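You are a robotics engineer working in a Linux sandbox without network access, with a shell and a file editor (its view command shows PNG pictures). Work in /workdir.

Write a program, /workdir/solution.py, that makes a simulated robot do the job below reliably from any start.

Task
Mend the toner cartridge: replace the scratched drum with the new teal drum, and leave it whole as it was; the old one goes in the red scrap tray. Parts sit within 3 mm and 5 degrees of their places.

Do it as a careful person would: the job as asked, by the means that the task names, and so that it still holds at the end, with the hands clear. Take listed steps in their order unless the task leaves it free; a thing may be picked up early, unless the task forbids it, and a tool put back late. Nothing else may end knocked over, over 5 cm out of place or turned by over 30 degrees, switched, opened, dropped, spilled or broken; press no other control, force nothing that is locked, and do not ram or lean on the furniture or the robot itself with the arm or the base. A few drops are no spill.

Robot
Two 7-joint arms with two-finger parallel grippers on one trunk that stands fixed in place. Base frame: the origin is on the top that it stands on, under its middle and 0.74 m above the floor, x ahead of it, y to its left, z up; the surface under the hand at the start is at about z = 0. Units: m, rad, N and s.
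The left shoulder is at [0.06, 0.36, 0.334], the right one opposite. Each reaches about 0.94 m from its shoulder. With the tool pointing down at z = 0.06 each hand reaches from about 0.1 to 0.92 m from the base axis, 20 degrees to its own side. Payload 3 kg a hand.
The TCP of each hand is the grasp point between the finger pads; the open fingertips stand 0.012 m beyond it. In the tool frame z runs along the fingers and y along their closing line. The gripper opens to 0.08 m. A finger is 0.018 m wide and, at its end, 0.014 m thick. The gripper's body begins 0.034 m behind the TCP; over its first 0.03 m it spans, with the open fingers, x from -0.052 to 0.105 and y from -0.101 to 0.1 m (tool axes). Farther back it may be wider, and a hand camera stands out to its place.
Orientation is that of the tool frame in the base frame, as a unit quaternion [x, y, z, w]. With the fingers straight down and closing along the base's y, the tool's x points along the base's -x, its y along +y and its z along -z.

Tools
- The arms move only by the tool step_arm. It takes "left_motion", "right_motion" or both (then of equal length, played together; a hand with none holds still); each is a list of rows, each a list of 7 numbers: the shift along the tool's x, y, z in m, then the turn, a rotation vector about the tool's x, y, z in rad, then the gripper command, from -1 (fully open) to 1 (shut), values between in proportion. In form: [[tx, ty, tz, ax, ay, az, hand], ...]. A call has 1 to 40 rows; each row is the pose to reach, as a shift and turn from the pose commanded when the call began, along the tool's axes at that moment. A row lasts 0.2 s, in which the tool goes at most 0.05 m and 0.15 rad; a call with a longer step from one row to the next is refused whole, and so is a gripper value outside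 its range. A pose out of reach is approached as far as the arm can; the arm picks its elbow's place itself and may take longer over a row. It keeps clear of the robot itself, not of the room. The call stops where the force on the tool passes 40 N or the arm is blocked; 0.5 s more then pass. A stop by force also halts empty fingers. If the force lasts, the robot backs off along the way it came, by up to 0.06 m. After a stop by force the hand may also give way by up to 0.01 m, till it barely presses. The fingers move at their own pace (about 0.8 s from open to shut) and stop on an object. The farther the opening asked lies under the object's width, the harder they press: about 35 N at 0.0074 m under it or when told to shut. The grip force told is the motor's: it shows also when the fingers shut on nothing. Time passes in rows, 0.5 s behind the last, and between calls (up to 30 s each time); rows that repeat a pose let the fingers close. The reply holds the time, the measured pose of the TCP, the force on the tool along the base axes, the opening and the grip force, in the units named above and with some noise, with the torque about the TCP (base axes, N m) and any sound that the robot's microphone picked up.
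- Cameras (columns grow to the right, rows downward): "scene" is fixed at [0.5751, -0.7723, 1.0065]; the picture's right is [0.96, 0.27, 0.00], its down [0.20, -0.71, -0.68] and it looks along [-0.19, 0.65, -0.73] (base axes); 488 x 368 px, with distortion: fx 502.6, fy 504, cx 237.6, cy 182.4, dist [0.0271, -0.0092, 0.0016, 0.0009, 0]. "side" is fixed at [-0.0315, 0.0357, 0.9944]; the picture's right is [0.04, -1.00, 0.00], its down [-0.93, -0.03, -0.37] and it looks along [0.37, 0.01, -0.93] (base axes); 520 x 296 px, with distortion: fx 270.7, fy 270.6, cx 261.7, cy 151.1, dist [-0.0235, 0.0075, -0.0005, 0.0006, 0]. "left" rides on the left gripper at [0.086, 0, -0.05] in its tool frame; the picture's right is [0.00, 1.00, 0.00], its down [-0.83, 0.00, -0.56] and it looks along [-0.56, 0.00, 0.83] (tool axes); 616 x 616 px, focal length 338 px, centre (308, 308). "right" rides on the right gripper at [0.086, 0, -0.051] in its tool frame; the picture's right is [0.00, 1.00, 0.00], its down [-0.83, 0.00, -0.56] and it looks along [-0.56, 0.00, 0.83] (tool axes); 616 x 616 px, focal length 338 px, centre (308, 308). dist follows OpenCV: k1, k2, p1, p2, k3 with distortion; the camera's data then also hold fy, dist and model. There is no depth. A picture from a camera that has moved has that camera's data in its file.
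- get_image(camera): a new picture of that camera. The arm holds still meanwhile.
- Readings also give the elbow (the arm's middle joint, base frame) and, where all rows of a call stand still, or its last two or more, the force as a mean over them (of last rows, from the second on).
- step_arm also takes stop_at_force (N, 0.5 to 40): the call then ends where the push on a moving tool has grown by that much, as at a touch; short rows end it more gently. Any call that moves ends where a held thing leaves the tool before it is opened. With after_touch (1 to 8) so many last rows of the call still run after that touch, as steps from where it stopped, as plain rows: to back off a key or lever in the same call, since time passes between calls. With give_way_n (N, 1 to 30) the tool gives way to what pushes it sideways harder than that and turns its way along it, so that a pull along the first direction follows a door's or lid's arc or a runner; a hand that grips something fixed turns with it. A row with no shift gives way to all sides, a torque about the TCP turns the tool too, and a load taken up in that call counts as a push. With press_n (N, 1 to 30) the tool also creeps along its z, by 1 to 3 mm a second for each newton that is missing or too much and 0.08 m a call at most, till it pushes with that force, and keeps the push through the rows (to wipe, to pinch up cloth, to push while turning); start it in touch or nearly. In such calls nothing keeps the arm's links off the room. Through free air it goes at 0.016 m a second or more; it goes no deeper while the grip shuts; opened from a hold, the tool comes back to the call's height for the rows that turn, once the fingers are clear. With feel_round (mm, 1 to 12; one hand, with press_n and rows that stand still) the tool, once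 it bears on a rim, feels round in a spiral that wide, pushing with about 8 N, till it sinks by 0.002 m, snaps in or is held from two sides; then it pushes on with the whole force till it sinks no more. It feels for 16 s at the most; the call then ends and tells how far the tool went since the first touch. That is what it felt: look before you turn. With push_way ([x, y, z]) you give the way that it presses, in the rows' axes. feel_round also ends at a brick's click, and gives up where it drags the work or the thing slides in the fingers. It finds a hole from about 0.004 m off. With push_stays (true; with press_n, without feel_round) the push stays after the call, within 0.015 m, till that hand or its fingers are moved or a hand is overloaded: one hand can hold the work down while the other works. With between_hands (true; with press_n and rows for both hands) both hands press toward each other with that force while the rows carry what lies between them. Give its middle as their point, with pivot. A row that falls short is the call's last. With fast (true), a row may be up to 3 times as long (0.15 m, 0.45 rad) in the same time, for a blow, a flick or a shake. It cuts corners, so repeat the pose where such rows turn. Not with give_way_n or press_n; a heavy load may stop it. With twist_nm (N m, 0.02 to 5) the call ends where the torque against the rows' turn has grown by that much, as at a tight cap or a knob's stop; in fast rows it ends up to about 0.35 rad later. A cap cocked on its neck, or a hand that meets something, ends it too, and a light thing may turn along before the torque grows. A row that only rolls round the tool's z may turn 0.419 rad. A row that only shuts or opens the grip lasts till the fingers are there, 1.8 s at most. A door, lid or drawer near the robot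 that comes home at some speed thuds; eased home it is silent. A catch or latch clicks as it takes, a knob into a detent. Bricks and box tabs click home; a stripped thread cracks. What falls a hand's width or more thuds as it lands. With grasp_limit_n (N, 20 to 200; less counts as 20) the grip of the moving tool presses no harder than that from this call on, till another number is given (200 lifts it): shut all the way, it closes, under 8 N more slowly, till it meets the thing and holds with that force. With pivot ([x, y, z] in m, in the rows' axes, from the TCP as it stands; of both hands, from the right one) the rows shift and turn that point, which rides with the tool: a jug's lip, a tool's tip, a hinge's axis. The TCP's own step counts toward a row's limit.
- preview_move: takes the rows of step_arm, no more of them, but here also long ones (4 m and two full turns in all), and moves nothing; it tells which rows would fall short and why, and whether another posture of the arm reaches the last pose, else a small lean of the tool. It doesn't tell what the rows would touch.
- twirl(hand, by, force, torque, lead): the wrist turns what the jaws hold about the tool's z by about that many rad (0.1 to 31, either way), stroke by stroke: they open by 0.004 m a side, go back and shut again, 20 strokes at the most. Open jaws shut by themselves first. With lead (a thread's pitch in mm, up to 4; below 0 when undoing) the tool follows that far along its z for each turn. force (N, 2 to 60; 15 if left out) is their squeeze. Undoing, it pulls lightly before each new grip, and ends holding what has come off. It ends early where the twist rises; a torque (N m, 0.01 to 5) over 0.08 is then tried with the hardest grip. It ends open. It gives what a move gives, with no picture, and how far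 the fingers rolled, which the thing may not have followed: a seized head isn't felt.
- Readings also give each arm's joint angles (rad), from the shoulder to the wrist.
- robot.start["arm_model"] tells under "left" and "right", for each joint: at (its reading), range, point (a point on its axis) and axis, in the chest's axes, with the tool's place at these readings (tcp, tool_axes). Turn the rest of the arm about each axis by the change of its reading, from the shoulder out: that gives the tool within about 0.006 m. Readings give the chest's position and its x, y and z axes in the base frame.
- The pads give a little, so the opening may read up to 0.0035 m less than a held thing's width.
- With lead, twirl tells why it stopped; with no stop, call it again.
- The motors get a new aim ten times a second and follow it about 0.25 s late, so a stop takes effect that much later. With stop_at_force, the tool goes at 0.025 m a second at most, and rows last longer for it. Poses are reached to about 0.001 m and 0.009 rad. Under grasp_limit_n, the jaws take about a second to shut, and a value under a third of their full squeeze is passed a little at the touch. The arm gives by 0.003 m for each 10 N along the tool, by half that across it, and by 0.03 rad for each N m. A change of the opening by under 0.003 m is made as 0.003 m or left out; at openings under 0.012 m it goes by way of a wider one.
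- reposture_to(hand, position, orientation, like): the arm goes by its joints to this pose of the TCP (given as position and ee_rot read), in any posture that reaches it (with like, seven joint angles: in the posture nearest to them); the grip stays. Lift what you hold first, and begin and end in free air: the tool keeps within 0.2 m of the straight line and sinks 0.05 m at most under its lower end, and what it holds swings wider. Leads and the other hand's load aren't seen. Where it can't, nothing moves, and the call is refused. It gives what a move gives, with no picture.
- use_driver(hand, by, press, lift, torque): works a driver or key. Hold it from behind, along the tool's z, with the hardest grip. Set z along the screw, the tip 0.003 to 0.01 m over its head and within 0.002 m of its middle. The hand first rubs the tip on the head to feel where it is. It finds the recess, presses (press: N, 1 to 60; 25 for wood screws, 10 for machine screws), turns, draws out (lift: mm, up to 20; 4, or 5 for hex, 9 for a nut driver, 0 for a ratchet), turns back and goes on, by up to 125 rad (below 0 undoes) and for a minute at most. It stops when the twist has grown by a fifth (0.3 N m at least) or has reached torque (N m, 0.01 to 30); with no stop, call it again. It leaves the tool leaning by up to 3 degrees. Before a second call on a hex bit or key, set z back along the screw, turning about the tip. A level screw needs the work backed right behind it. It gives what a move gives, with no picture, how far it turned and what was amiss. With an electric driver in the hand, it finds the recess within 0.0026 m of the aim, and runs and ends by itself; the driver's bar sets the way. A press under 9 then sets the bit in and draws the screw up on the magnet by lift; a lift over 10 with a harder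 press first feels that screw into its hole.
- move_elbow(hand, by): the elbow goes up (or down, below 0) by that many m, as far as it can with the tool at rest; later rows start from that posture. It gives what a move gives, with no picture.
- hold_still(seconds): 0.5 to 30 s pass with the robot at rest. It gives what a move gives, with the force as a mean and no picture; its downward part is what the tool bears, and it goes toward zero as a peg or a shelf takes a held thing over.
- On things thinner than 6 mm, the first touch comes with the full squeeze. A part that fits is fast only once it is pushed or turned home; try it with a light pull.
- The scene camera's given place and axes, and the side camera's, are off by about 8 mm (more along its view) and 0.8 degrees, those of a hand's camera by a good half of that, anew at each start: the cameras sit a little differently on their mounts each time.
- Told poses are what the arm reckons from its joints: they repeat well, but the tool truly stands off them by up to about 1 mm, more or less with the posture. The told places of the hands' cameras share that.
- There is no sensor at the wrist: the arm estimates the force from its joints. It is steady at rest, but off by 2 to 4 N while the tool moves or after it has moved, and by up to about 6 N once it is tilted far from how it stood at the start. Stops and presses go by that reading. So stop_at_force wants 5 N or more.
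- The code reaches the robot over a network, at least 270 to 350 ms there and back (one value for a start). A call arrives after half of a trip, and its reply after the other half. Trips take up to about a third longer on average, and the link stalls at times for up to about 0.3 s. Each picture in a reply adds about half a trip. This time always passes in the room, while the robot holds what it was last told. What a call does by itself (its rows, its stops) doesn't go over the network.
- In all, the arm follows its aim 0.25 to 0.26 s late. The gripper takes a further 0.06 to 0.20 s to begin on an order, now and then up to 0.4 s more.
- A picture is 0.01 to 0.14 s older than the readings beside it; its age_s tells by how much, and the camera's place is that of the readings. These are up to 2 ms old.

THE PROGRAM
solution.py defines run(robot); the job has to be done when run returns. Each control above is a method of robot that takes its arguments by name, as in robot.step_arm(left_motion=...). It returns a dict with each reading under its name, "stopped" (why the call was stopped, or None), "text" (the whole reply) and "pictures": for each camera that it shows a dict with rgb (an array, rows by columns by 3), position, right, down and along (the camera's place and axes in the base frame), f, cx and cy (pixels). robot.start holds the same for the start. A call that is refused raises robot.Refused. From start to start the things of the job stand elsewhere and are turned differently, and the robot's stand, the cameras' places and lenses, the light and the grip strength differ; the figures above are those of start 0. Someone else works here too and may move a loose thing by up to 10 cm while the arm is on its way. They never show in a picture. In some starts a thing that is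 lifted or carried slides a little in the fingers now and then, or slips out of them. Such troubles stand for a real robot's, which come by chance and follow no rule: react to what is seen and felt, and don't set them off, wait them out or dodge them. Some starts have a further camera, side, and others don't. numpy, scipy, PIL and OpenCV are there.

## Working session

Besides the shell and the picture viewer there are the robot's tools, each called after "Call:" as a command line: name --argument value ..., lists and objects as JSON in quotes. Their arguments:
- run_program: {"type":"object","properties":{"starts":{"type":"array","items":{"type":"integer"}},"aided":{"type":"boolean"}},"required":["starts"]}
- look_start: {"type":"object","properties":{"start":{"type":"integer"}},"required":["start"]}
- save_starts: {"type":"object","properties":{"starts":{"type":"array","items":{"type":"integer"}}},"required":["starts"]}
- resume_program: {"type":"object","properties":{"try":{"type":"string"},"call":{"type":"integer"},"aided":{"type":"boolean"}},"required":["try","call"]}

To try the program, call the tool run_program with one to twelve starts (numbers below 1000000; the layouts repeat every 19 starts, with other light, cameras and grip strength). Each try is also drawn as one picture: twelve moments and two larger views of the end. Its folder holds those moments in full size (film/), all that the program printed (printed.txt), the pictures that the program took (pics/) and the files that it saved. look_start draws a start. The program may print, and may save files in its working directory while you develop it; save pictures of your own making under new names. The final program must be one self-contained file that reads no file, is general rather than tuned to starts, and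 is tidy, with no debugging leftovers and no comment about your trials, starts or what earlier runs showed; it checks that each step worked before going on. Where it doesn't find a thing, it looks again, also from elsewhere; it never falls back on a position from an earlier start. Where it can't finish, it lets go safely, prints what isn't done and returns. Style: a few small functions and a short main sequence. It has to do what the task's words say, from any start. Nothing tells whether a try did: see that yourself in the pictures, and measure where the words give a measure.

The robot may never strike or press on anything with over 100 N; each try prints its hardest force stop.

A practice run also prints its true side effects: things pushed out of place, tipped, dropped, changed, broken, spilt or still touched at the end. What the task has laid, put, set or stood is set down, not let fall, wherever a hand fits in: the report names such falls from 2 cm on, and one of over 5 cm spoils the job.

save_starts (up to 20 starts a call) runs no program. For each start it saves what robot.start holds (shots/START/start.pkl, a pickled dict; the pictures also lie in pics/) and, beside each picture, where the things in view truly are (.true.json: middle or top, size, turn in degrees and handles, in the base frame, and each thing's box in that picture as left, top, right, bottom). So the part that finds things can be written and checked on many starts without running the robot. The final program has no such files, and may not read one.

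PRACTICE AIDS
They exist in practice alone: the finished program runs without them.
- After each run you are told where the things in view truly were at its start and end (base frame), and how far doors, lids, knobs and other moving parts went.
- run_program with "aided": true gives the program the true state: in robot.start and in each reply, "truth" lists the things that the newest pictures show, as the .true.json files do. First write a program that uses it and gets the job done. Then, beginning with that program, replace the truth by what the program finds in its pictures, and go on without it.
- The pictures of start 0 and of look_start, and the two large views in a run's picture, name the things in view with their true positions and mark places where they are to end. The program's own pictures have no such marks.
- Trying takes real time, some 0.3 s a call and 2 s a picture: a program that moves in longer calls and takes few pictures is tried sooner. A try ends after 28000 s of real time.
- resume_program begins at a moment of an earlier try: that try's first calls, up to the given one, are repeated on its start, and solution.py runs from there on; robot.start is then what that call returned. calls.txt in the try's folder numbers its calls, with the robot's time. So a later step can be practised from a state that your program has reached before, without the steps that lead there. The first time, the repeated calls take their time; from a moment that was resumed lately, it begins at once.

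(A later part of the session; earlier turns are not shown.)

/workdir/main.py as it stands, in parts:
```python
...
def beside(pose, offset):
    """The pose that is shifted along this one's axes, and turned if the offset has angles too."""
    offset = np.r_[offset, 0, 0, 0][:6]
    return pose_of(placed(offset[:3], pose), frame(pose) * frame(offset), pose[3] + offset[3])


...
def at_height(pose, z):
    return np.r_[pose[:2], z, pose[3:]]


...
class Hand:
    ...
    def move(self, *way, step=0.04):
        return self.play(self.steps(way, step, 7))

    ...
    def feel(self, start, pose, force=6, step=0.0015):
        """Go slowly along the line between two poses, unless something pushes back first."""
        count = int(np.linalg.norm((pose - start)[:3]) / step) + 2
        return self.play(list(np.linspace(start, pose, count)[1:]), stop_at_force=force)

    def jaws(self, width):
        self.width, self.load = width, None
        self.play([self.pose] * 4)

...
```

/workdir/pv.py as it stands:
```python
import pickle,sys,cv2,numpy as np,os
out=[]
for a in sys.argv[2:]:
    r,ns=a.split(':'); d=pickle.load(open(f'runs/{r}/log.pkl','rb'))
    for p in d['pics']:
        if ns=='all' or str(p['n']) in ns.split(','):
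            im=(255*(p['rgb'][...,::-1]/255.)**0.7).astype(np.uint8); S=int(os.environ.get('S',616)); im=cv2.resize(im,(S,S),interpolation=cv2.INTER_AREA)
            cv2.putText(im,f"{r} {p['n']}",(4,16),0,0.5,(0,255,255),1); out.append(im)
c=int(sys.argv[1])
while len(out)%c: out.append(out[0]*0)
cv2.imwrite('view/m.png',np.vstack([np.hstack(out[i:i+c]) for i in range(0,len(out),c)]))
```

Call:
run_program --starts '[7,2,4,5,8,14,12,6,9,11]' --aided true

```text
start 7: the program ran to its end; ended at 643 s after 391 calls; force stops 0; side effects: none; picture: runs/037_start7/film.png
truly, at the start (base frame, m): new teal drum middle [0.338, 0.066, 0.026], turned -87.0 degrees; bearing cap middle [0.198, 0.173, 0.046], turned -90.0 degrees; bearing cap middle [0.198, -0.093, 0.046], turned -90.0 degrees; drum guard middle [0.207, 0.04, 0.057], turned -90.0 degrees; scratched drum middle [0.198, 0.04, 0.034], turned -90.0 degrees; tray top [0.438, 0.04, 0.004], turned -90.0 degrees; cartridge leaflet middle [0.596, 0.048, 0.133], turned -91.0 degrees; red scrap tray middle [0.438, 0.04, 0.015], turned -90.0 degrees; key chart middle [0.529, -0.41, 0.133], turned -90.0 degrees; six key cap middle [0.334, -0.208, 0.014], turned -90.0 degrees; lock key cap middle [0.334, -0.25, 0.014], turned -90.0 degrees; drum cradle middle [0.338, 0.066, 0.012], turned -87.0 degrees; zero key cap middle [0.292, -0.2, 0.014], turned -90.0 degrees; point key cap middle [0.334, -0.292, 0.014], turned -90.0 degrees; minus key cap middle [0.292, -0.25, 0.014], turned -90.0 degrees; key drying rack middle [0.296, -0.25, 0.007], turned -90.0 degrees
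truly, at the end (base frame, m): new teal drum middle [0.195, 0.041, 0.034], turned -90.0 degrees; bearing cap middle [0.195, 0.173, 0.046], turned -90.0 degrees; bearing cap middle [0.194, -0.093, 0.046], turned -90.0 degrees; drum guard middle [0.204, 0.04, 0.057], turned -90.0 degrees; scratched drum middle [0.438, 0.04, 0.017], turned -90.0 degrees; tray top [0.443, 0.04, 0.004], turned -90.0 degrees; refilled toner cartridge middle [0.223, 0.04, 0.025], turned -90.0 degrees; drum cradle middle [0.338, 0.066, 0.012], turned -87.0 degrees; red scrap tray middle [0.443, 0.04, 0.015], turned -90.0 degrees; cartridge leaflet middle [0.6, 0.048, 0.133], turned -91.0 degrees; zero key cap middle [0.292, -0.2, 0.014], turned -90.0 degrees; back key cap middle [0.25, -0.208, 0.014], turned -90.0 degrees; six key cap middle [0.334, -0.208, 0.014], turned -90.0 degrees; minus key cap middle [0.292, -0.25, 0.014], turned -90.0 degrees; eight key cap middle [0.25, -0.25, 0.014], turned -90.0 degrees; lock key cap middle [0.334, -0.25, 0.014], turned -90.0 degrees
DROP old drum 0.185
Trying again: the old drum slipped out of the fingers
Trying again: the old drum lies where it cannot be gripped
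Trying again: the old drum lies where it cannot be gripped
Trying again: the right hand cannot reach its place
The cartridge is mended.

start 2: the program ran to its end; ended at 530 s after 326 calls; force stops 0; side effects: none; picture: runs/037_start2/film.png
truly, at the start (base frame, m): new teal drum middle [0.323, 0.107, 0.026], turned -90.0 degrees; bearing cap middle [0.198, 0.223, 0.046], turned -90.0 degrees; bearing cap middle [0.198, -0.043, 0.046], turned -90.0 degrees; drum guard middle [0.207, 0.09, 0.057], turned -90.0 degrees; scratched drum middle [0.198, 0.09, 0.034], turned -90.0 degrees; tray top [0.438, 0.09, 0.004], turned -90.0 degrees; cartridge leaflet middle [0.61, 0.09, 0.133], turned -90.0 degrees; red scrap tray middle [0.438, 0.09, 0.015], turned -90.0 degrees; key chart middle [0.529, -0.36, 0.133], turned -90.0 degrees; six key cap middle [0.334, -0.158, 0.014], turned -90.0 degrees; lock key cap middle [0.334, -0.2, 0.014], turned -90.0 degrees; zero key cap middle [0.292, -0.15, 0.014], turned -90.0 degrees; drum cradle middle [0.323, 0.107, 0.012], turned -90.0 degrees; key drying rack middle [0.296, -0.2, 0.007], turned -90.0 degrees; back key cap middle [0.25, -0.158, 0.014], turned -90.0 degrees; eight key cap middle [0.25, -0.2, 0.014], turned -90.0 degrees
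truly, at the end (base frame, m): new teal drum middle [0.2, 0.092, 0.034], turned -90.0 degrees; bearing cap middle [0.2, 0.225, 0.046], turned -91.0 degrees; bearing cap middle [0.199, -0.041, 0.046], turned -90.0 degrees; drum guard middle [0.209, 0.092, 0.057], turned -90.0 degrees; scratched drum middle [0.434, 0.09, 0.017], turned -90.0 degrees; tray top [0.439, 0.09, 0.004], turned -90.0 degrees; refilled toner cartridge middle [0.228, 0.092, 0.025], turned -90.0 degrees; drum cradle middle [0.324, 0.107, 0.012], turned -90.0 degrees; red scrap tray middle [0.439, 0.09, 0.015], turned -90.0 degrees; zero key cap middle [0.292, -0.15, 0.014], turned -90.0 degrees; back key cap middle [0.25, -0.158, 0.014], turned -90.0 degrees; six key cap middle [0.334, -0.158, 0.014], turned -90.0 degrees; cartridge leaflet middle [0.61, 0.09, 0.133], turned -90.0 degrees; minus key cap middle [0.292, -0.2, 0.014], turned -90.0 degrees; eight key cap middle [0.25, -0.2, 0.014], turned -90.0 degrees; lock key cap middle [0.334, -0.2, 0.014], turned -90.0 degrees
DROP old drum 0.185
Trying again: the old drum slipped out of the fingers
Trying again: the old drum lies where it cannot be gripped
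The cartridge is mended.

start 4: the program ran to its end; ended at 650 s after 469 calls; force stops 0; side effects: none; picture: runs/037_start4/film.png
truly, at the start (base frame, m): new teal drum middle [0.338, 0.012, 0.026], turned -85.0 degrees; bearing cap middle [0.198, 0.173, 0.046], turned -90.0 degrees; bearing cap middle [0.198, -0.093, 0.046], turned -90.0 degrees; drum guard middle [0.207, 0.04, 0.057], turned -90.0 degrees; scratched drum middle [0.198, 0.04, 0.034], turned -90.0 degrees; tray top [0.438, 0.04, 0.004], turned -90.0 degrees; six key cap middle [0.334, -0.208, 0.014], turned -90.0 degrees; cartridge leaflet middle [0.604, 0.075, 0.133], turned -88.0 degrees; red scrap tray middle [0.438, 0.04, 0.015], turned -90.0 degrees; lock key cap middle [0.334, -0.25, 0.014], turned -90.0 degrees; zero key cap middle [0.292, -0.2, 0.014], turned -90.0 degrees; drum cradle middle [0.338, 0.012, 0.012], turned -85.0 degrees; point key cap middle [0.334, -0.292, 0.014], turned -90.0 degrees; minus key cap middle [0.292, -0.25, 0.014], turned -90.0 degrees; key drying rack middle [0.296, -0.25, 0.007], turned -90.0 degrees; back key cap middle [0.25, -0.208, 0.014], turned -90.0 degrees
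truly, at the end (base frame, m): new teal drum middle [0.319, 0.003, 0.042], turned -70.0 degrees; bearing cap middle [0.257, 0.14, 0.059], turned -90.0 degrees; bearing cap middle [0.257, -0.061, 0.059], turned -90.0 degrees; drum guard middle [0.11, 0.051, 0.015], turned -90.0 degrees; scratched drum middle [0.298, -0.025, 0.013], turned -87.0 degrees; tray top [0.438, 0.04, 0.004], turned -90.0 degrees; refilled toner cartridge middle [0.224, 0.04, 0.025], turned -90.0 degrees; drum cradle middle [0.34, 0.014, 0.012], turned -84.0 degrees; red scrap tray middle [0.438, 0.04, 0.015], turned -90.0 degrees; cartridge leaflet middle [0.604, 0.075, 0.133], turned -88.0 degrees; zero key cap middle [0.292, -0.2, 0.014], turned -90.0 degrees; back key cap middle [0.25, -0.208, 0.014], turned -90.0 degrees; six key cap middle [0.334, -0.208, 0.014], turned -90.0 degrees; minus key cap middle [0.292, -0.25, 0.014], turned -90.0 degrees; eight key cap middle [0.25, -0.25, 0.014], turned -90.0 degrees; lock key cap middle [0.334, -0.25, 0.014], turned -90.0 degrees
DROP old drum 0.097
Trying again: the old drum slipped out of the fingers
vision 175 old drum [  1.7 -12.   -4.8  -0.2]
Trying again: the old drum lies where it cannot be gripped
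Trying again: the fingers missed the old drum
vision 217 old drum None
vision 221 old drum None
vision 225 old drum None
vision 229 old drum None
vision 233 old drum None
Trying again: the old drum is not to be found
vision 247 old drum None
vision 251 old drum None
vision 255 old drum None
vision 259 old drum None
vision 263 old drum None
Trying again: the old drum is not to be found
vision 277 old drum None
vision 281 old drum None
vision 285 old drum None
vision 289 old drum None
vision 293 old drum None
Trying again: the old drum is not to be found
vision 307 old drum None
vision 311 old drum None
vision 315 old drum None
vision 319 old drum None
vision 323 old drum None
Trying again: the old drum is not to be found
vision 337 old drum None
vision 341 old drum None
vision 345 old drum None
vision 349 old drum None
vision 353 old drum None
Trying again: the old drum is not to be found
vision 367 old drum None
vision 371 old drum None
vision 375 old drum None
vision 379 old drum None
vision 383 old drum None
Trying again: the old drum is not to be found
vision 397 old drum None
vision 401 old drum None
vision 405 old drum None
vision 409 old drum None
vision 413 old drum None
Trying again: the old drum is not to be found
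vision 427 old drum None
vision 431 old drum None
vision 435 old drum None
vision 439 old drum None
vision 443 old drum None
Trying again: the old drum is not to be found
vision 457 old drum [  1.7 -24.2  -3.5  -1.2]
Trying again: the fingers missed the old drum
Not done: put the old drum in the scrap tray; put the new drum in; put the left cap on; put the right cap on; put the guard on; slide the cartridge back

start 5: the program ran to its end; ended at 640 s after 384 calls; force stops 0; side effects: none; picture: runs/037_start5/film.png
truly, at the start (base frame, m): new teal drum middle [0.277, 0.048, 0.026], turned -90.0 degrees; bearing cap middle [0.148, 0.223, 0.046], turned -90.0 degrees; bearing cap middle [0.148, -0.043, 0.046], turned -90.0 degrees; drum guard middle [0.157, 0.09, 0.057], turned -90.0 degrees; scratched drum middle [0.148, 0.09, 0.034], turned -90.0 degrees; tray top [0.388, 0.09, 0.004], turned -90.0 degrees; cartridge leaflet middle [0.555, 0.131, 0.133], turned -87.0 degrees; red scrap tray middle [0.388, 0.09, 0.015], turned -90.0 degrees; drum cradle middle [0.277, 0.048, 0.012], turned -90.0 degrees; six key cap middle [0.284, -0.158, 0.014], turned -90.0 degrees; lock key cap middle [0.284, -0.2, 0.014], turned -90.0 degrees; zero key cap middle [0.242, -0.15, 0.014], turned -90.0 degrees; refilled toner cartridge middle [0.177, 0.09, 0.025], turned -90.0 degrees; point key cap middle [0.284, -0.242, 0.014], turned -90.0 degrees; minus key cap middle [0.242, -0.2, 0.014], turned -90.0 degrees; key drying rack middle [0.246, -0.2, 0.007], turned -90.0 degrees
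truly, at the end (base frame, m): new teal drum middle [0.148, 0.089, 0.034], turned -90.0 degrees; bearing cap middle [0.147, 0.223, 0.046], turned -90.0 degrees; bearing cap middle [0.148, -0.043, 0.046], turned -90.0 degrees; drum guard middle [0.156, 0.09, 0.057], turned -90.0 degrees; scratched drum middle [0.383, 0.09, 0.017], turned -90.0 degrees; tray top [0.388, 0.09, 0.004], turned -90.0 degrees; refilled toner cartridge middle [0.176, 0.09, 0.025], turned -90.0 degrees; drum cradle middle [0.279, 0.047, 0.012], turned -89.0 degrees; red scrap tray middle [0.388, 0.09, 0.015], turned -90.0 degrees; cartridge leaflet middle [0.555, 0.131, 0.133], turned -87.0 degrees; zero key cap middle [0.243, -0.184, 0.014], turned -90.0 degrees; six key cap middle [0.284, -0.192, 0.014], turned -90.0 degrees; back key cap middle [0.201, -0.192, 0.014], turned -91.0 degrees; lock key cap middle [0.284, -0.234, 0.014], turned -89.0 degrees; minus key cap middle [0.243, -0.234, 0.014], turned -90.0 degrees; eight key cap middle [0.201, -0.233, 0.014], turned -90.0 degrees
DROP old drum 0.097
Trying again: the old drum slipped out of the fingers
Trying again: the old drum lies where it cannot be gripped
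Trying again: the old drum slipped out of the fingers
The cartridge is mended.

start 8: the program ran to its end; ended at 511 s after 319 calls; force stops 0; side effects: none; picture: runs/037_start8/film.png
truly, at the start (base frame, m): new teal drum middle [0.347, 0.104, 0.026], turned -90.0 degrees; bearing cap middle [0.198, 0.173, 0.046], turned -90.0 degrees; bearing cap middle [0.198, -0.093, 0.046], turned -90.0 degrees; drum guard middle [0.207, 0.04, 0.057], turned -90.0 degrees; scratched drum middle [0.198, 0.04, 0.034], turned -90.0 degrees; tray top [0.438, 0.04, 0.004], turned -90.0 degrees; cartridge leaflet middle [0.604, 0.067, 0.133], turned -92.0 degrees; key chart middle [0.529, -0.41, 0.133], turned -90.0 degrees; red scrap tray middle [0.438, 0.04, 0.015], turned -90.0 degrees; six key cap middle [0.334, -0.208, 0.014], turned -90.0 degrees; drum cradle middle [0.347, 0.104, 0.012], turned -90.0 degrees; lock key cap middle [0.334, -0.25, 0.014], turned -90.0 degrees
truly, at the end (base frame, m): new teal drum middle [0.197, 0.04, 0.034], turned -90.0 degrees; bearing cap middle [0.198, 0.172, 0.046], turned -90.0 degrees; bearing cap middle [0.196, -0.094, 0.046], turned -91.0 degrees; drum guard middle [0.206, 0.039, 0.057], turned -90.0 degrees; scratched drum middle [0.434, 0.039, 0.017], turned -90.0 degrees; tray top [0.438, 0.04, 0.004], turned -90.0 degrees; refilled toner cartridge middle [0.225, 0.039, 0.025], turned -90.0 degrees; drum cradle middle [0.349, 0.104, 0.012], turned -90.0 degrees; red scrap tray middle [0.438, 0.04, 0.015], turned -90.0 degrees; cartridge leaflet middle [0.604, 0.067, 0.133], turned -92.0 degrees; zero key cap middle [0.292, -0.2, 0.014], turned -90.0 degrees; back key cap middle [0.25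, -0.208, 0.014], turned -90.0 degrees; six key cap middle [0.334, -0.208, 0.014], turned -90.0 degrees; minus key cap middle [0.292, -0.25, 0.014], turned -90.0 degrees; eight key cap middle [0.25, -0.25, 0.014], turned -90.0 degrees; lock key cap middle [0.334, -0.25, 0.014], turned -90.0 degrees
DROP new drum 0.097
Trying again: the new drum slipped out of the fingers
The cartridge is mended.

start 14: the program ran to its end; ended at 623 s after 364 calls; force stops 0; side effects: none; picture: runs/037_start14/film.png
truly, at the start (base frame, m): new teal drum middle [0.275, 0.048, 0.026], turned -92.0 degrees; bearing cap middle [0.148, 0.173, 0.046], turned -90.0 degrees; bearing cap middle [0.148, -0.093, 0.046], turned -90.0 degrees; drum guard middle [0.157, 0.04, 0.057], turned -90.0 degrees; scratched drum middle [0.148, 0.04, 0.034], turned -90.0 degrees; tray top [0.388, 0.04, 0.004], turned -90.0 degrees; cartridge leaflet middle [0.566, 0.035, 0.133], turned -90.0 degrees; red scrap tray middle [0.388, 0.04, 0.015], turned -90.0 degrees; key chart middle [0.479, -0.41, 0.133], turned -90.0 degrees; six key cap middle [0.284, -0.208, 0.014], turned -90.0 degrees; drum cradle middle [0.275, 0.048, 0.012], turned -92.0 degrees
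truly, at the end (base frame, m): new teal drum middle [0.146, 0.04, 0.034], turned -90.0 degrees; bearing cap middle [0.147, 0.173, 0.046], turned -90.0 degrees; bearing cap middle [0.145, -0.093, 0.046], turned -90.0 degrees; drum guard middle [0.155, 0.04, 0.057], turned -90.0 degrees; scratched drum middle [0.384, 0.04, 0.017], turned -90.0 degrees; tray top [0.388, 0.04, 0.004], turned -90.0 degrees; drum cradle middle [0.276, 0.048, 0.012], turned -92.0 degrees; refilled toner cartridge middle [0.174, 0.04, 0.025], turned -90.0 degrees; red scrap tray middle [0.388, 0.04, 0.015], turned -90.0 degrees; cartridge leaflet middle [0.566, 0.035, 0.133], turned -90.0 degrees; zero key cap middle [0.242, -0.2, 0.014], turned -90.0 degrees; six key cap middle [0.284, -0.208, 0.014], turned -90.0 degrees; back key cap middle [0.2, -0.208, 0.014], turned -90.0 degrees; lock key cap middle [0.284, -0.25, 0.014], turned -90.0 degrees; minus key cap middle [0.242, -0.25, 0.014], turned -90.0 degrees; eight key cap middle [0.2, -0.25, 0.014], turned -90.0 degrees
DROP new drum 0.097
Trying again: the new drum slipped out of the fingers
Trying again: the new drum slipped out of the fingers
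Trying again: the fingers missed the guard
Trying again: the guard slipped out of the fingers
The cartridge is mended.

start 12: the program ran to its end; ended at 559 s after 326 calls; force stops 0; side effects: none; picture: runs/037_start12/film.png
truly, at the start (base frame, m): new teal drum middle [0.279, -0.025, 0.026], turned -94.0 degrees; bearing cap middle [0.148, 0.173, 0.046], turned -90.0 degrees; bearing cap middle [0.148, -0.093, 0.046], turned -90.0 degrees; drum guard middle [0.157, 0.04, 0.057], turned -90.0 degrees; scratched drum middle [0.148, 0.04, 0.034], turned -90.0 degrees; tray top [0.388, 0.04, 0.004], turned -90.0 degrees; cartridge leaflet middle [0.556, 0.139, 0.133], turned -87.0 degrees; key chart middle [0.479, -0.41, 0.133], turned -90.0 degrees; six key cap middle [0.284, -0.208, 0.014], turned -90.0 degrees; lock key cap middle [0.284, -0.25, 0.014], turned -90.0 degrees; point key cap middle [0.284, -0.292, 0.014], turned -90.0 degrees; zero key cap middle [0.242, -0.2, 0.014], turned -90.0 degrees; minus key cap middle [0.242, -0.25, 0.014], turned -90.0 degrees; red scrap tray middle [0.388, 0.04, 0.015], turned -90.0 degrees; key drying rack middle [0.246, -0.25, 0.007], turned -90.0 degrees; drum cradle middle [0.279, -0.025, 0.012], turned -94.0 degrees
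truly, at the end (base frame, m): new teal drum middle [0.147, 0.042, 0.034], turned -90.0 degrees; bearing cap middle [0.146, 0.174, 0.046], turned -90.0 degrees; bearing cap middle [0.148, -0.092, 0.046], turned -89.0 degrees; drum guard middle [0.156, 0.041, 0.057], turned -90.0 degrees; scratched drum middle [0.384, 0.041, 0.017], turned -90.0 degrees; tray top [0.389, 0.04, 0.004], turned -90.0 degrees; refilled toner cartridge middle [0.175, 0.041, 0.025], turned -90.0 degrees; drum cradle middle [0.279, -0.025, 0.012], turned -94.0 degrees; red scrap tray middle [0.389, 0.04, 0.015], turned -90.0 degrees; cartridge leaflet middle [0.556, 0.139, 0.133], turned -87.0 degrees; zero key cap middle [0.242, -0.2, 0.014], turned -90.0 degrees; six key cap middle [0.284, -0.208, 0.014], turned -90.0 degrees; back key cap middle [0.2, -0.208, 0.014], turned -90.0 degrees; lock key cap middle [0.284, -0.25, 0.014], turned -90.0 degrees; minus key cap middle [0.242, -0.25, 0.014], turned -90.0 degrees; eight key cap middle [0.2, -0.25, 0.014], turned -90.0 degrees
DROP old drum 0.185
Trying again: the old drum slipped out of the fingers
Trying again: the old drum lies where it cannot be gripped
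The cartridge is mended.

start 6: the program ran to its end; ended at 614 s after 397 calls; force stops 1, the hardest at 40 N; side effects: none; picture: runs/037_start6/film.png
truly, at the start (base frame, m): new teal drum middle [0.23, 0.029, 0.026], turned -93.0 degrees; bearing cap middle [0.098, 0.223, 0.046], turned -90.0 degrees; bearing cap middle [0.098, -0.043, 0.046], turned -90.0 degrees; drum guard middle [0.107, 0.09, 0.057], turned -90.0 degrees; scratched drum middle [0.098, 0.09, 0.034], turned -90.0 degrees; tray top [0.338, 0.09, 0.004], turned -90.0 degrees; cartridge leaflet middle [0.521, 0.089, 0.133], turned -88.0 degrees; red scrap tray middle [0.338, 0.09, 0.015], turned -90.0 degrees; drum cradle middle [0.23, 0.029, 0.012], turned -93.0 degrees; six key cap middle [0.234, -0.158, 0.014], turned -90.0 degrees; lock key cap middle [0.234, -0.2, 0.014], turned -90.0 degrees; zero key cap middle [0.192, -0.15, 0.014], turned -90.0 degrees; key chart middle [0.429, -0.36, 0.133], turned -90.0 degrees; refilled toner cartridge middle [0.126, 0.09, 0.025], turned -90.0 degrees
truly, at the end (base frame, m): new teal drum middle [0.097, 0.09, 0.034], turned -90.0 degrees; bearing cap middle [0.096, 0.223, 0.046], turned -89.0 degrees; bearing cap middle [0.097, -0.043, 0.046], turned -90.0 degrees; drum guard middle [0.106, 0.09, 0.057], turned -90.0 degrees; scratched drum middle [0.333, 0.089, 0.017], turned -89.0 degrees; tray top [0.338, 0.09, 0.004], turned -90.0 degrees; red scrap tray middle [0.338, 0.09, 0.015], turned -90.0 degrees; drum cradle middle [0.23, 0.029, 0.012], turned -94.0 degrees; refilled toner cartridge middle [0.125, 0.09, 0.025], turned -90.0 degrees; cartridge leaflet middle [0.521, 0.089, 0.133], turned -88.0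 degrees; six key cap middle [0.234, -0.158, 0.014], turned -90.0 degrees; zero key cap middle [0.192, -0.15, 0.014], turned -90.0 degrees; back key cap middle [0.15, -0.158, 0.014], turned -90.0 degrees; lock key cap middle [0.234, -0.2, 0.014], turned -90.0 degrees; minus key cap middle [0.192, -0.2, 0.014], turned -90.0 degrees; key drying rack middle [0.196, -0.2, 0.007], turned -90.0 degrees
DROP new drum 0.097
Trying again: the new drum slipped out of the fingers
Trying again: the new drum slipped out of the fingers
The cartridge is mended.

start 9: the program ran to its end; ended at 512 s after 305 calls; force stops 0; side effects: none; picture: runs/037_start9/film.png
truly, at the start (base frame, m): new teal drum middle [0.328, 0.076, 0.026], turned -87.0 degrees; bearing cap middle [0.198, 0.173, 0.046], turned -90.0 degrees; bearing cap middle [0.198, -0.093, 0.046], turned -90.0 degrees; drum guard middle [0.207, 0.04, 0.057], turned -90.0 degrees; scratched drum middle [0.198, 0.04, 0.034], turned -90.0 degrees; tray top [0.438, 0.04, 0.004], turned -90.0 degrees; cartridge leaflet middle [0.617, 0.097, 0.133], turned -88.0 degrees; key chart middle [0.529, -0.41, 0.133], turned -90.0 degrees; red scrap tray middle [0.438, 0.04, 0.015], turned -90.0 degrees; zero key cap middle [0.292, -0.2, 0.014], turned -90.0 degrees; key drying rack middle [0.296, -0.25, 0.007], turned -90.0 degrees; drum cradle middle [0.328, 0.076, 0.012], turned -87.0 degrees
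truly, at the end (base frame, m): new teal drum middle [0.199, 0.041, 0.034], turned -90.0 degrees; bearing cap middle [0.199, 0.174, 0.046], turned -90.0 degrees; bearing cap middle [0.198, -0.092, 0.046], turned -90.0 degrees; drum guard middle [0.208, 0.041, 0.057], turned -90.0 degrees; scratched drum middle [0.433, 0.04, 0.017], turned -90.0 degrees; tray top [0.438, 0.04, 0.004], turned -90.0 degrees; refilled toner cartridge middle [0.227, 0.041, 0.025], turned -90.0 degrees; drum cradle middle [0.329, 0.076, 0.012], turned -87.0 degrees; red scrap tray middle [0.438, 0.04, 0.015], turned -90.0 degrees; cartridge leaflet middle [0.617, 0.097, 0.133], turned -88.0 degrees; zero key cap middle [0.292, -0.2, 0.014], turned -90.0 degrees; back key cap middle [0.25, -0.208, 0.014], turned -90.0 degrees; six key cap middle [0.334, -0.208, 0.014], turned -90.0 degrees; key drying rack middle [0.296, -0.25, 0.007], turned -90.0 degrees
DROP new drum 0.06
Trying again: the new drum slipped out of the fingers
The cartridge is mended.

start 11: the program ran to its end; ended at 616 s after 453 calls; force stops 0; side effects: none; picture: runs/037_start11/film.png
truly, at the start (base frame, m): new teal drum middle [0.33, 0.116, 0.026], turned -96.0 degrees; bearing cap middle [0.198, 0.173, 0.046], turned -90.0 degrees; bearing cap middle [0.198, -0.093, 0.046], turned -90.0 degrees; drum guard middle [0.207, 0.04, 0.057], turned -90.0 degrees; scratched drum middle [0.198, 0.04, 0.034], turned -90.0 degrees; tray top [0.438, 0.04, 0.004], turned -90.0 degrees; cartridge leaflet middle [0.593, 0.062, 0.133], turned -90.0 degrees; red scrap tray middle [0.438, 0.04, 0.015], turned -90.0 degrees; key chart middle [0.529, -0.41, 0.133], turned -90.0 degrees; drum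 cradle middle [0.33, 0.116, 0.012], turned -96.0 degrees; six key cap middle [0.334, -0.208, 0.014], turned -90.0 degrees
truly, at the end (base frame, m): new teal drum middle [0.33, 0.116, 0.026], turned -96.0 degrees; bearing cap middle [0.261, 0.139, 0.059], turned -90.0 degrees; bearing cap middle [0.261, -0.06, 0.059], turned -90.0 degrees; drum guard middle [0.11, 0.039, 0.015], turned -90.0 degrees; scratched drum middle [0.259, 0.039, 0.08], turned -90.0 degrees; tray top [0.438, 0.04, 0.004], turned -90.0 degrees; refilled toner cartridge middle [0.225, 0.04, 0.025], turned -90.0 degrees; drum cradle middle [0.33, 0.116, 0.012], turned -96.0 degrees; red scrap tray middle [0.438, 0.04, 0.015], turned -90.0 degrees; cartridge leaflet middle [0.593, 0.062, 0.133], turned -90.0 degrees; zero key cap middle [0.292, -0.2, 0.014], turned -90.0 degrees; back key cap middle [0.25, -0.208, 0.014], turned -90.0 degrees; six key cap middle [0.334, -0.208, 0.014], turned -90.0 degrees; minus key cap middle [0.292, -0.25, 0.014], turned -90.0 degrees; eight key cap middle [0.25, -0.25, 0.014], turned -90.0 degrees; lock key cap middle [0.334, -0.25, 0.014], turned -90.0 degrees
DROP old drum 0.06
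Trying again: the old drum slipped out of the fingers
vision 175 cartridge None
vision 179 cartridge None
vision 183 cartridge None
vision 187 cartridge None
vision 191 cartridge None
Trying again: the cartridge is not to be found
vision 201 cartridge None
vision 205 cartridge None
vision 209 cartridge None
vision 213 cartridge None
vision 217 cartridge None
Trying again: the cartridge is not to be found
vision 227 cartridge None
vision 231 cartridge None
vision 235 cartridge None
vision 239 cartridge None
vision 243 cartridge None
Trying again: the cartridge is not to be found
vision 253 cartridge None
vision 257 cartridge None
vision 261 cartridge None
vision 265 cartridge None
vision 269 cartridge None
Trying again: the cartridge is not to be found
vision 279 cartridge None
vision 283 cartridge None
vision 287 cartridge None
vision 291 cartridge None
vision 295 cartridge None
Trying again: the cartridge is not to be found
vision 305 cartridge None
vision 309 cartridge None
vision 313 cartridge None
vision 317 cartridge None
vision 321 cartridge None
Trying again: the cartridge is not to be found
vision 331 cartridge None
vision 335 cartridge None
vision 339 cartridge None
vision 343 cartridge None
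vision 347 cartridge None
Trying again: the cartridge is not to be found
vision 357 cartridge None
vision 361 cartridge None
vision 365 cartridge None
vision 369 cartridge None
vision 373 cartridge None
Trying again: the cartridge is not to be found
vision 383 cartridge None
vision 387 cartridge None
vision 391 cartridge None
vision 395 cartridge None
vision 399 cartridge None
Trying again: the cartridge is not to be found
vision 409 cartridge None
vision 413 cartridge None
vision 417 cartridge None
vision 421 cartridge None
vision 425 cartridge None
Trying again: the cartridge is not to be found
vision 435 cartridge None
vision 439 cartridge None
vision 443 cartridge None
vision 447 cartridge None
vision 451 cartridge None
Trying again: the cartridge is not to be found
Not done: put the old drum in the scrap tray; put the new drum in; put the left cap on; put the right cap on; put the guard on; slide the cartridge back
```

```bash
cd /workdir && python3 lg.py runs/037_start4 160 216 | grep -v withdra | cut -c1-230; python3 slips.py 037; S=500 python3 pv.py 3 037_start4:173,175,195,197,215,217
```

```text
160 264s bring>lift>move R [195.1  39.1  65.6] e[-0.2 -0.4  0. ] o22.6 F[-1  2 -2]  O[195.  39.  59.] -90/15
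161 269s bring>set_dow>hover>travel>move R [292.3  38.5 100.1] e[ 0.1 -0.6  0.1] o0.0 F[-2 -1  0]  O[297.  40.  13.] -87/69
176 bring>drag_ou>holds>reaches OK
177 bring>drag_ou>holds>reaches OK
178 291s bring>drag_ou>hover>travel>move R [296.9  54.3  57. ] e[-0.5 -0.2 -0.1] o0.0 F[-3  1  1] 
179 292s bring>drag_ou>hover>move R [297.3  54.6  47.2] e[-0.1  0.1  0.1] o0.0 F[-2  2  0] 
180 294s bring>drag_ou>feel R [298.2  55.   37.5] e[ 0.8  0.5 16.4] o0.0 F[0 1 1] STOP in row 9 ( O[296.  40.  13.] -87/75
181 299s bring>drag_ou R [301.5 -13.2  37.5] e[ 0.  -0.1 -7.2] o0.0 F[-3  4  3]  O[299. -25.  13.] -87/75
182 300s bring>drag_ou>move R [301.1 -14.2  75.6] e[-0.4 -1.  -1.9] o0.0 F[ 0  2 -2] 
197 bring>grasp>holds>reaches OK
198 bring>grasp>holds>reaches OK
199 322s bring>grasp>hover>travel>move R [ 312.9 -114.8   53.6] e[-0.7 -0.3  0.4] o31.4 F[-2  0  2]  N[335.  12.  30.] -83/2
200 323s bring>grasp>hover>move R [ 314.4 -114.7   44.3] e[ 0.8 -0.2  1.1] o31.4 F[-2 -1  4]  N[330.   7.  50.] -79/16 K[339.  13.  12.] -85/0
201 326s bring>grasp>feel R [ 308.1 -114.6   28.8] e[2.  0.6 6.3] o31.4 F[-2  1  1] STOP in row 8 ( N[321.   3.  51.] -72/19 K[340.  14.  12.] -84/0
202 328s bring>grasp>release>jaws R [ 308.7 -114.3   28.9] e[0.6 0.3 0.1] o31.4 F[-4  0  3]  N[317.   1.  50.] -69/19
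203 329s bring>grasp>release>move R [ 322.6 -113.    66. ] e[ 0.4  0.1 -0.5] o31.8 F[-2  0 -1]  N[319.   3.  42.] -70/10
037_start11 4 carries 
     slide guard n69 t+23 bring>set_down>feel d[ 0.3 -0.4 10.7] tilt0 
     DROP  drum n165 t+6 down>hover>travel>move at[258.  40.  79.] -90/17
037_start12 9 carries 
     DROP  drum n159 t+7 down>hover>travel>move at[331.  38.  13.] -93/15 
     slide guard n314 t+5 down>hover>travel>move d[0.2 0.  3. ] tilt1
037_start14 11 carries 
     slide guard n61 t+22 down>hover>travel>move d[-0.5  0.5  5.6] tilt0 
     DROP  drum n195 t+6 down>hover>travel>move at[249.  49.  26.] -86/46 
     DROP  drum n212 t+2 bring>lift>move at[252.  46.  26.] -85/46 
     slide  drum n231 t+4 down>hover>travel>move d[ 0.6 -1.   4. ] tilt45 
     slide  drum n233 t+9 ush_home>set_down>feel d[-0.1  0.6 -3.9] tilt45 
     DROP guard n334 t+2 bring>lift>move at[322. 370.  15.] -60/0
037_start2 9 carries 
     DROP  drum n159 t+7 down>hover>travel>move at[380.  92.  13.] -89/35
037_start4 4 carries 
     DROP  drum n161 t+6 down>hover>travel>move at[297.  40.  13.] -87/69
037_start5 10 carries 
     slide guard n78 t+22 down>hover>travel>move d[-0.3  0.4  3.2] tilt0 
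     DROP  drum n176 t+6 down>hover>travel>move at[241.  46.  13.] -89/38 
     DROP  drum n219 t+3 down>hover>travel>move at[243. -29.  14.] -90/45 
     slide guard n357 t+6 down>hover>travel>move d[0.5 0.2 4.7] tilt0
037_start6 8 carries 
     DROP  drum n237 t+6 down>hover>travel>move at[211.  30.  24.] -83/67 
     DROP  drum n259 t+3 down>hover>travel>move at[214.  23.  22.] -81/72
037_start7 8 carries 
     DROP  drum n171 t+7 down>hover>travel>move at[379.  39.  13.] -87/14
037_start8 7 carries 
     DROP  drum n209 t+6 down>hover>travel>move at[294. 103.  13.] -90/43
037_start9 9 carries 
     slide  drum n159 t+5 down>hover>travel>move d[ 0.3 -1.   3.7] tilt15 
     DROP  drum n195 t+7 down>hover>travel>move at[194.  72.  45.] -88/75
```

View /workdir/view/m.png

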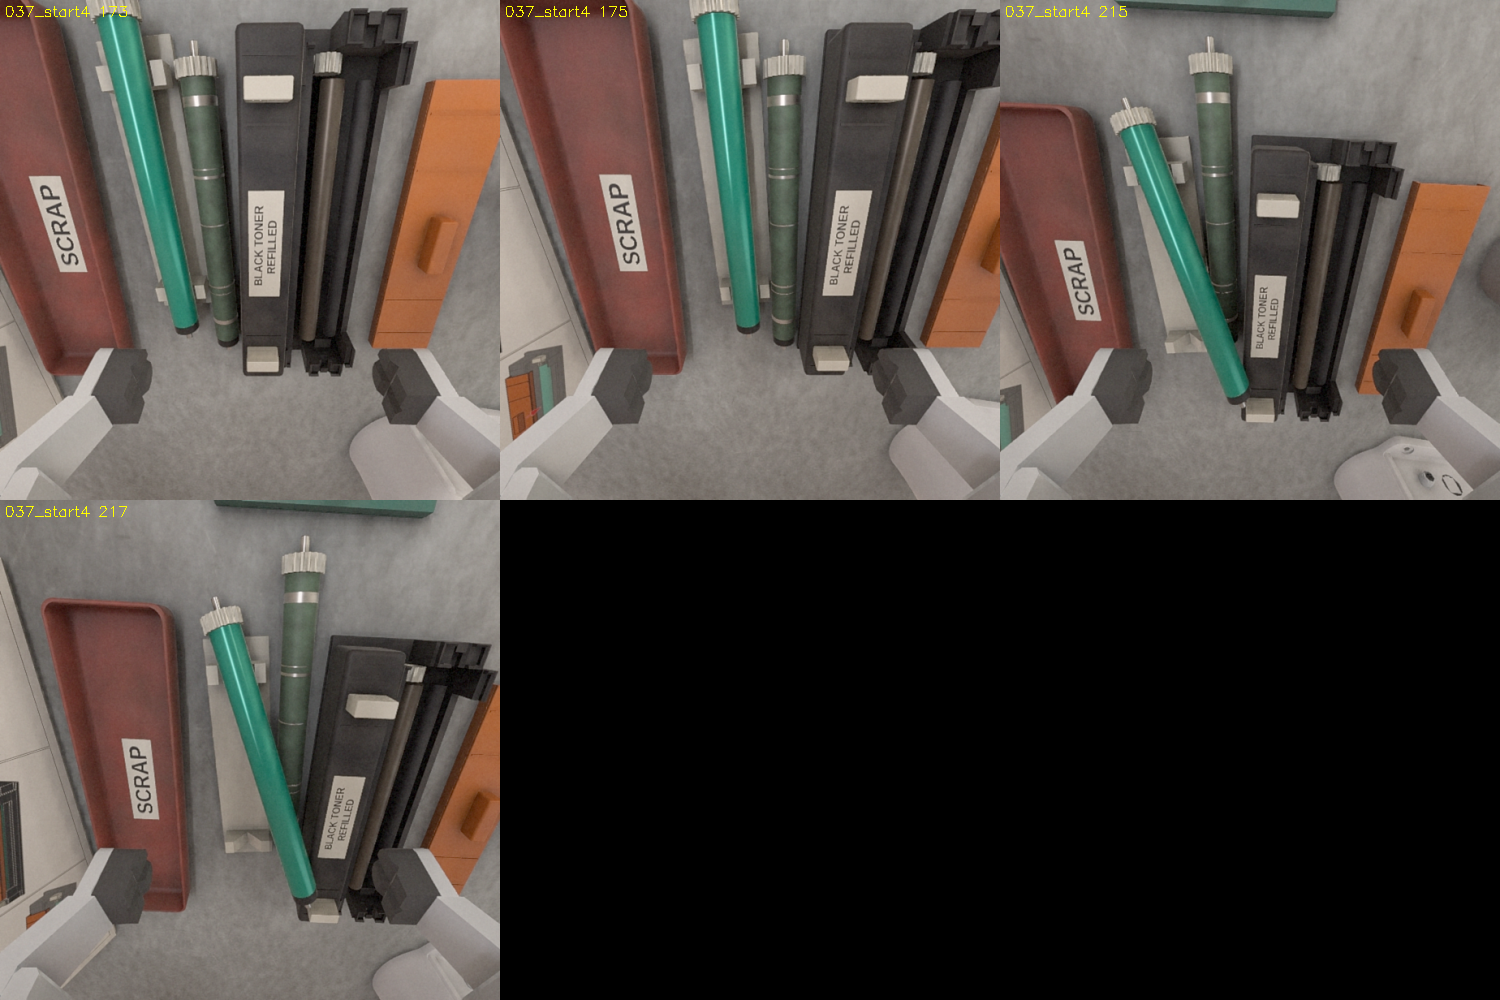

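```bash
cd /workdir && python3 lg.py runs/037_start5 188 245 | grep -v -e withdra -e reaches | cut -c1-200; echo; python3 lg.py runs/037_start6 237 280 | grep -v -e withdra -e reaches | cut -c1-200; echo; python3 lg.py runs/037_start14 195 232 | grep -v -e withdra -e reaches | cut -c1-200;  python3 lg.py runs/037_start14 300 352 | grep -v -e withdra -e reaches | cut -c1-200
```

```text
193 333s bring>drag_ou>hover>travel>move R [244.1  77.2  66.1] e[-0.1  0.7  0.3] o0.0 F[0 0 1] 
194 334s bring>drag_ou>hover>move R [243.8  75.9  55.7] e[-0.4 -0.6 -0.1] o0.0 F[0 2 2] 
195 338s bring>drag_ou>feel R [244.8  76.6  37.4] e[0.6 0.1 7.6] o0.0 F[0 2 1] STOP in row 15 
196 343s bring>drag_ou R [247.1  -2.4  36.9] e[ 0.4  1.3 -1.1] o0.0 F[0 5 4]  N[279.  47.  26.] -89/0 C[206. 145.  59.] -90/0 C[210. -54.  59.] -90/0 O[244. -26.  13.] -89/45 K[279.  47.  12.] -89/0 B
197 344s bring>drag_ou>move R [246.7  -4.   74.2] e[-0.4 -1.6 -2.7] o0.0 F[ 2  1 -1] 
214 367s bring>grasp>hover>travel>move R [ 245.5 -114.4   54.7] e[-0.3  0.6  0.7] o31.3 F[1 1 0] 
215 369s bring>grasp>hover>move R [ 245.2 -115.2   43.7] e[-0.6 -0.2 -0.3] o31.3 F[1 0 1] 
216 371s bring>grasp>feel R [ 246.1 -114.5   21.8] e[ 0.3  0.7 -0.2] o31.3 F[-1  0  1] 
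217 373s bring>grasp>jaws R [ 246.  -114.5   21.8] e[-0.1  0.   0. ] o22.3 F[-1  1  1] 
218 375s bring>lift>move R [ 246.3 -114.9   46.5] e[ 0.3 -0.4 -0.3] o22.3 F[ 1  2 -1]  O[244. -26.  37.] -89/45
219 376s bring>set_dow>hover>travel>move R [270.4 -94.3 100.2] e[-112.8  -95.4   50.1] o0.0 F[0 0 1] STOP in row 3 ( O[243. -29.  14.] -90/45
240 404s bring>grasp>hover>travel>move R [ 241.5 -117.8   56.7] e[-1.4  0.3  1.1] o30.7 F[0 0 2] 
241 405s bring>grasp>hover>move R [ 243.3 -118.6   44.7] e[ 0.4 -0.5 -0.9] o30.7 F[-1  1  2] 
242 408s bring>grasp>feel R [ 242.7 -118.3   24.2] e[-0.2  0.1  0.6] o30.7 F[-1  0  2] 
243 410s bring>grasp>jaws R [ 242.6 -118.4   24.1] e[-0.1 -0.1 -0.1] o22.3 F[-1  0  2]  O[242. -29.  14.] -90/44
244 412s bring>lift>move R [ 242.8 -119.4   48.8] e[ 0.2 -1.  -0.3] o22.3 F[-1  0 -1]  O[243. -30.  38.] -90/44
245 414s bring>set_dow>hover>travel>move R [383.   2.  50.] e[-0.2  1.5 -0.8] o22.3 F[0 0 2]  O[383.  91.  40.] -90/44

237 369s bring>push_ho>set_dow>hover>travel>move R [201.4  53.7 100.6] e[ 0.4 -0.1  0.6] o0.0 F[-1 -1 -4]  N[211.  30.  24.] -83/67 C[166. 128.  59.] -89/0
254 386s bring>grasp>hover>travel>move R [221.6 -54.6  69.4] e[-0.2  1.   0.1] o30.7 F[ 0  0 -2] 
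255 388s bring>grasp>hover>move R [222.  -55.4  58.9] e[ 0.2  0.2 -0.4] o30.7 F[-1  1 -2] 
256 390s bring>grasp>feel R [222.3 -58.2  37.9] e[ 0.2 -0.5  0.5] o30.7 F[-1  0  0] 
257 392s bring>grasp>jaws R [222.3 -58.3  37.9] e[ 0.  -0.1  0. ] o22.4 F[ 0  2 -2] 
258 394s bring>lift>move R [221.8 -58.   62.4] e[-0.5  0.3 -0.5] o22.4 F[-2  0 -6]  N[210.  30.  48.] -83/67 C[166. -71.  59.] -89/0 B[133.  29.  25.] -89/0
259 396s bring>push_ho>set_dow>hover>travel>move R [148.1 -61.7 100.2] e[43.5  0.6 31.3] o0.0 F[ 0  1 -4] STOP in row 3 ( N[214.  23.  22.] -81/72

195 343s bring>push_ho>set_dow>hover>travel>move R [244.3  48.6 100.5] e[0.  0.4 0.5] o0.0 F[ 1 -1  0]  N[249.  49.  26.] -86/46
208 360s bring>grasp>hover>travel>move R [258.1 -36.3  74.4] e[-0.  0.  0.] o30.7 F[1 0 0] 
209 361s bring>grasp>hover>move R [257.8 -35.5  64.6] e[-0.3  0.8  0.2] o30.7 F[1 0 0] 
210 364s bring>grasp>feel R [259.4 -39.   43.4] e[ 1.1 -0.1  0.9] o30.4 F[2 0 1]  N[250.  49.  26.] -86/46 C[208. -60.  59.] -90/0
211 366s bring>grasp>jaws R [258.4 -39.3  42.8] e[-1.  -0.3 -0.6] o22.4 F[ 2 -1  1]  N[251.  49.  26.] -85/46 C[208. 140.  59.] -91/0 B[175.  40.  25.] -90/0
212 368s bring>lift>move R [258.8 -39.4  67.9] e[ 0.4 -0.1  0.1] o16.6 F[ 0  0 -1]  N[252.  46.  26.] -85/46
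213 369s bring>push_ho>set_dow>hover>travel>move R [258.9 -39.3  71.7] e[111.8  10.9   3. ] o0.0 F[ 0  0 -1] STOP in row 1 (
226 386s bring>grasp>hover>travel>move R [256.8 -18.6  71.4] e[-0.5  0.9 -0.8] o31.4 F[1 0 0] 
227 387s bring>grasp>hover>move R [257.7 -19.4  61.8] e[ 0.4  0.1 -0.4] o31.4 F[0 0 0] 
228 390s bring>grasp>feel R [258.  -21.4  45.3] e[0.5 0.7 4.9] o31.4 F[1 0 2] STOP in row 8 (
229 392s bring>grasp>jaws R [258.  -21.3  45.4] e[0.  0.1 0.1] o22.1 F[0 1 1] 
230 394s bring>lift>move R [257.3 -21.5  70.3] e[-0.7 -0.2 -0.1] o22.1 F[ 0  0 -2]  N[252.  46.  51.] -85/46
231 396s bring>push_ho>set_dow>hover>travel>move R [145.7 -28.8  74.1] e[-0.3  0.5  0.5] o22.1 F[ 2 -1 -1]  N[146.  40.  59.] -90/45 C[ 65. 128.   9.] -116/0
232 397s bring>push_ho>set_dow>hover>move R [146.6 -30.   62.5] e[ 0.6 -0.7 -1.1] o22.1 F[1 0 0]  N[147.  39.  48.] -90/45
306 518s bring>grasp>hover>travel>move R [280.4 340.2  57.5] e[-0.1 -0.1 -1. ] o35.5 F[ 1  0 -1]  G[324. 371.  15.] -60/0
307 520s bring>grasp>hover>move R [281.  340.4  49.2] e[0.5 0.1 0.7] o35.5 F[0 0 1] 
308 522s bring>grasp>feel R [280.7 340.7  26. ] e[ 0.2  0.4 -0.5] o35.5 F[ 1  0 -1] 
309 524s bring>grasp>jaws R [280.7 340.8  26.2] e[0.  0.1 0.2] o0.0 F[ 1  0 -1] 
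310 526s bring>grasp>release>jaws R [280.6 340.8  26.2] e[-0.1  0.   0. ] o34.9 F[ 1  0 -1] 
311 528s bring>grasp>release>move R [281.  340.4  66.3] e[ 0.2 -0.6  0.1] o34.9 F[ 1  0 -1] 
330 557s bring>grasp>hover>travel>move R [326.5 368.9  58.3] e[0.5 0.7 0.3] o34.9 F[0 0 0] 
331 558s bring>grasp>hover>move R [325.8 368.1  47.6] e[-0.2 -0.1 -0.4] o34.9 F[1 0 0] 
332 561s bring>grasp>feel R [324.  371.1  26.6] e[-0.1 -0.4  0.2] o34.9 F[ 1  1 -1] 
333 563s bring>grasp>jaws R [324.2 371.1  26.8] e[0.2 0.  0.2] o13.4 F[0 0 2] 
334 565s bring>lift>move R [323.8 371.1  51.3] e[-0.4  0.  -0.5] o0.0 F[ 0  1 -1] STOP in row 5 ( G[322. 370.  15.] -60/0
347 588s bring>grasp>hover>travel>move R [322.  370.6  59.6] e[-0.2  0.7  1.3] o35.5 F[0 0 0] 
348 590s bring>grasp>hover>move R [322.1 369.3  47. ] e[-0.1 -0.6 -1.3] o35.5 F[0 0 0] 
349 592s bring>grasp>feel R [322.4 370.2  26.8] e[0.2 0.3 0.5] o35.5 F[1 0 1] 
350 594s bring>grasp>jaws R [322.5 370.2  27. ] e[0.1 0.  0.2] o13.4 F[1 1 1]  G[323. 370.  15.] -59/0
351 596s bring>lift>move R [322.9 370.1  51.3] e[ 0.4 -0.1 -0.7] o13.4 F[ 0  2 -2]  G[323. 370.  39.] -59/0
352 601s bring>push_ho>set_dow>hover>travel>move R [153.6  40.5  96.1] e[-1.2  0.   0.4] o13.4 F[ 0  0 -2]  G[154.  40.  84.] -90/0
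```

```bash
cd /workdir && python3 lg.py runs/037_start8 150 172 | grep -v -e withdra -e reaches | cut -c1-200; python3 slips.py 033 | grep -v carries | cut -c1-100; python3 slips.py 036 | grep -v carries | cut -c1-100; ls *.py
```

```text
168 270s bring>grasp>hover>travel>move R [197.6  38.   72.3] e[ 0.4 -0.1 -0.2] o31.2 F[-3  1 -1] 
169 272s bring>grasp>hover>move R [196.9  38.5  62.3] e[-0.3  0.4 -0.2] o31.2 F[-2  1  0] 
170 274s bring>grasp>feel R [197.2  37.7  41.1] e[ 0.  -0.4  0.6] o31.2 F[-2  0  0] 
171 276s bring>grasp>jaws R [197.3  37.5  41.2] e[ 0.1 -0.2  0.1] o22.4 F[-3  0 -1]  O[198.  39.  34.] -90/15
172 278s bring>lift>move R [197.8  37.3  65.5] e[ 0.5 -0.2 -0.7] o22.4 F[-2  1 -2]  O[198.  39.  58.] -90/15
     slide g cap n112 t+25 bring>set_down>feel d[ 0.2 -0.1  2.2] tilt0
     slide guard n74 t+23 down>hover>travel>move d[ 5.3 -2.5  3.5] tilt16 
     slide guard n76 t+27 down>hover>travel>move d[14.1  3.8  4.5] tilt9 
     slide guard n78 t+32 ree_hand>set_down>feel d[ 2.2 -1.5 -3. ] tilt0 
     slide g cap n252 t+27 ush_home>set_down>feel d[-0.1 -0.4  2.4] tilt0
     slide guard n257 t+8 down>hover>travel>move d[ 4.5 -0.   1.4] tilt24 
     slide guard n259 t+15 down>hover>travel>move d[-2.8  0.1 -0.5] tilt10 
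     slide guard n261 t+20 ree_hand>set_down>feel d[-1.7 -0.2 -0.3] tilt0
     slide guard n45 t+23 down>hover>travel>move d[-0.1 -0.2  7.3] tilt0
     DROP guard n255 t+4 down>hover>travel>move at[103.  80.  15.] -90/0 
     slide guard n277 t+4 down>hover>travel>move d[ 1.3 -0.   5.4] tilt0
     slide  drum n143 t+5 down>hover>travel>move d[ 0.2 -0.5  3.2] tilt15 
     DROP  drum n179 t+4 down>hover>travel>move at[218.  37.  46.] -90/21 
     DROP  drum n215 t+2 bring>move at[219.  36.  45.] -90/4 
     slide guard n328 t+4 down>hover>travel>move d[ 0.1 -0.1  5.5] tilt0
     slide g cap n110 t+8 down>hover>travel>move d[-0.4 -0.  -0.3] tilt8
     slide g cap n138 t+8 down>hover>travel>move d[-0.1 -0.1 -0.2] tilt8
     DROP  drum n149 t+7 down>hover>travel>move at[360.  91.  13.] -91/82
     DROP  drum n161 t+7 down>hover>travel>move at[383.  41.  13.] -91/15
cal.py
col.py
coll.py
core.py
dev.py
dims.py
drop.py
ev.py
ex1.py
ex10.py
ex11.py
ex12.py
ex13.py
ex14.py
ex15.py
ex16.py
ex17.py
ex18.py
ex19.py
ex2.py
ex20.py
ex3.py
ex4.py
ex5.py
ex6.py
ex7.py
ex8.py
ex9.py
exp_reach.py
fd.py
fitg.py
geo.py
jq.py
kin.py
lg.py
lib0.py
lib1.py
main.py
main_v1.py
main_v2.py
main_v3.py
main_v4.py
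mont.py
opt.py
opt2.py
opt3.py
opt4.py
orth.py
ov.py
ovl.py
ph.py
ph2.py
pv.py
sh.py
showp.py
slips.py
solution.py
summ.py
t1.py
t10.py
t11.py
t2.py
t3.py
t4.py
t5.py
t6.py
t7.py
t8.py
t9.py
tg.py
tx.py
zz.py
```

```bash
cd /workdir && (sed '/^def run(robot)/,$d' main.py; cat <<'E'
def run(robot):
    h = Hand(robot, "right"); h.width = 0.031
    p0 = h.pose.copy()
    for w, x, y in ((0.031, 0, 0), (0.027, 0, 0), (0.031, 0.05, 0), (0.031, -0.09, 0), (0.031, 0, 0.002), (0.031, 0, -0.002)):
        h.move(at_height(h.pose, 0.05)); h.jaws(w)
        top = at_height(beside(p0, (x, y, 0)), 0.05)
        h.move(top)
        h.feel(top, at_height(top, 0.018), 5, 0.001)
        z = h.pose[2]; st = h.reply['stopped']
        h.jaws(0)
        print(w, x, y, 'z', round(z * 1000, 1), 'stop' if st else '', 'closed', h.opening, np.round(h.pose[:3] * 1000, 1), [(t['name'][:5], t['centre']) for t in h.reply.get('truth', []) if t['name'][:5] in ('scrat', 'refil')])
        h.jaws(w)
E
) > solution.py
```

```text
(no output)
```

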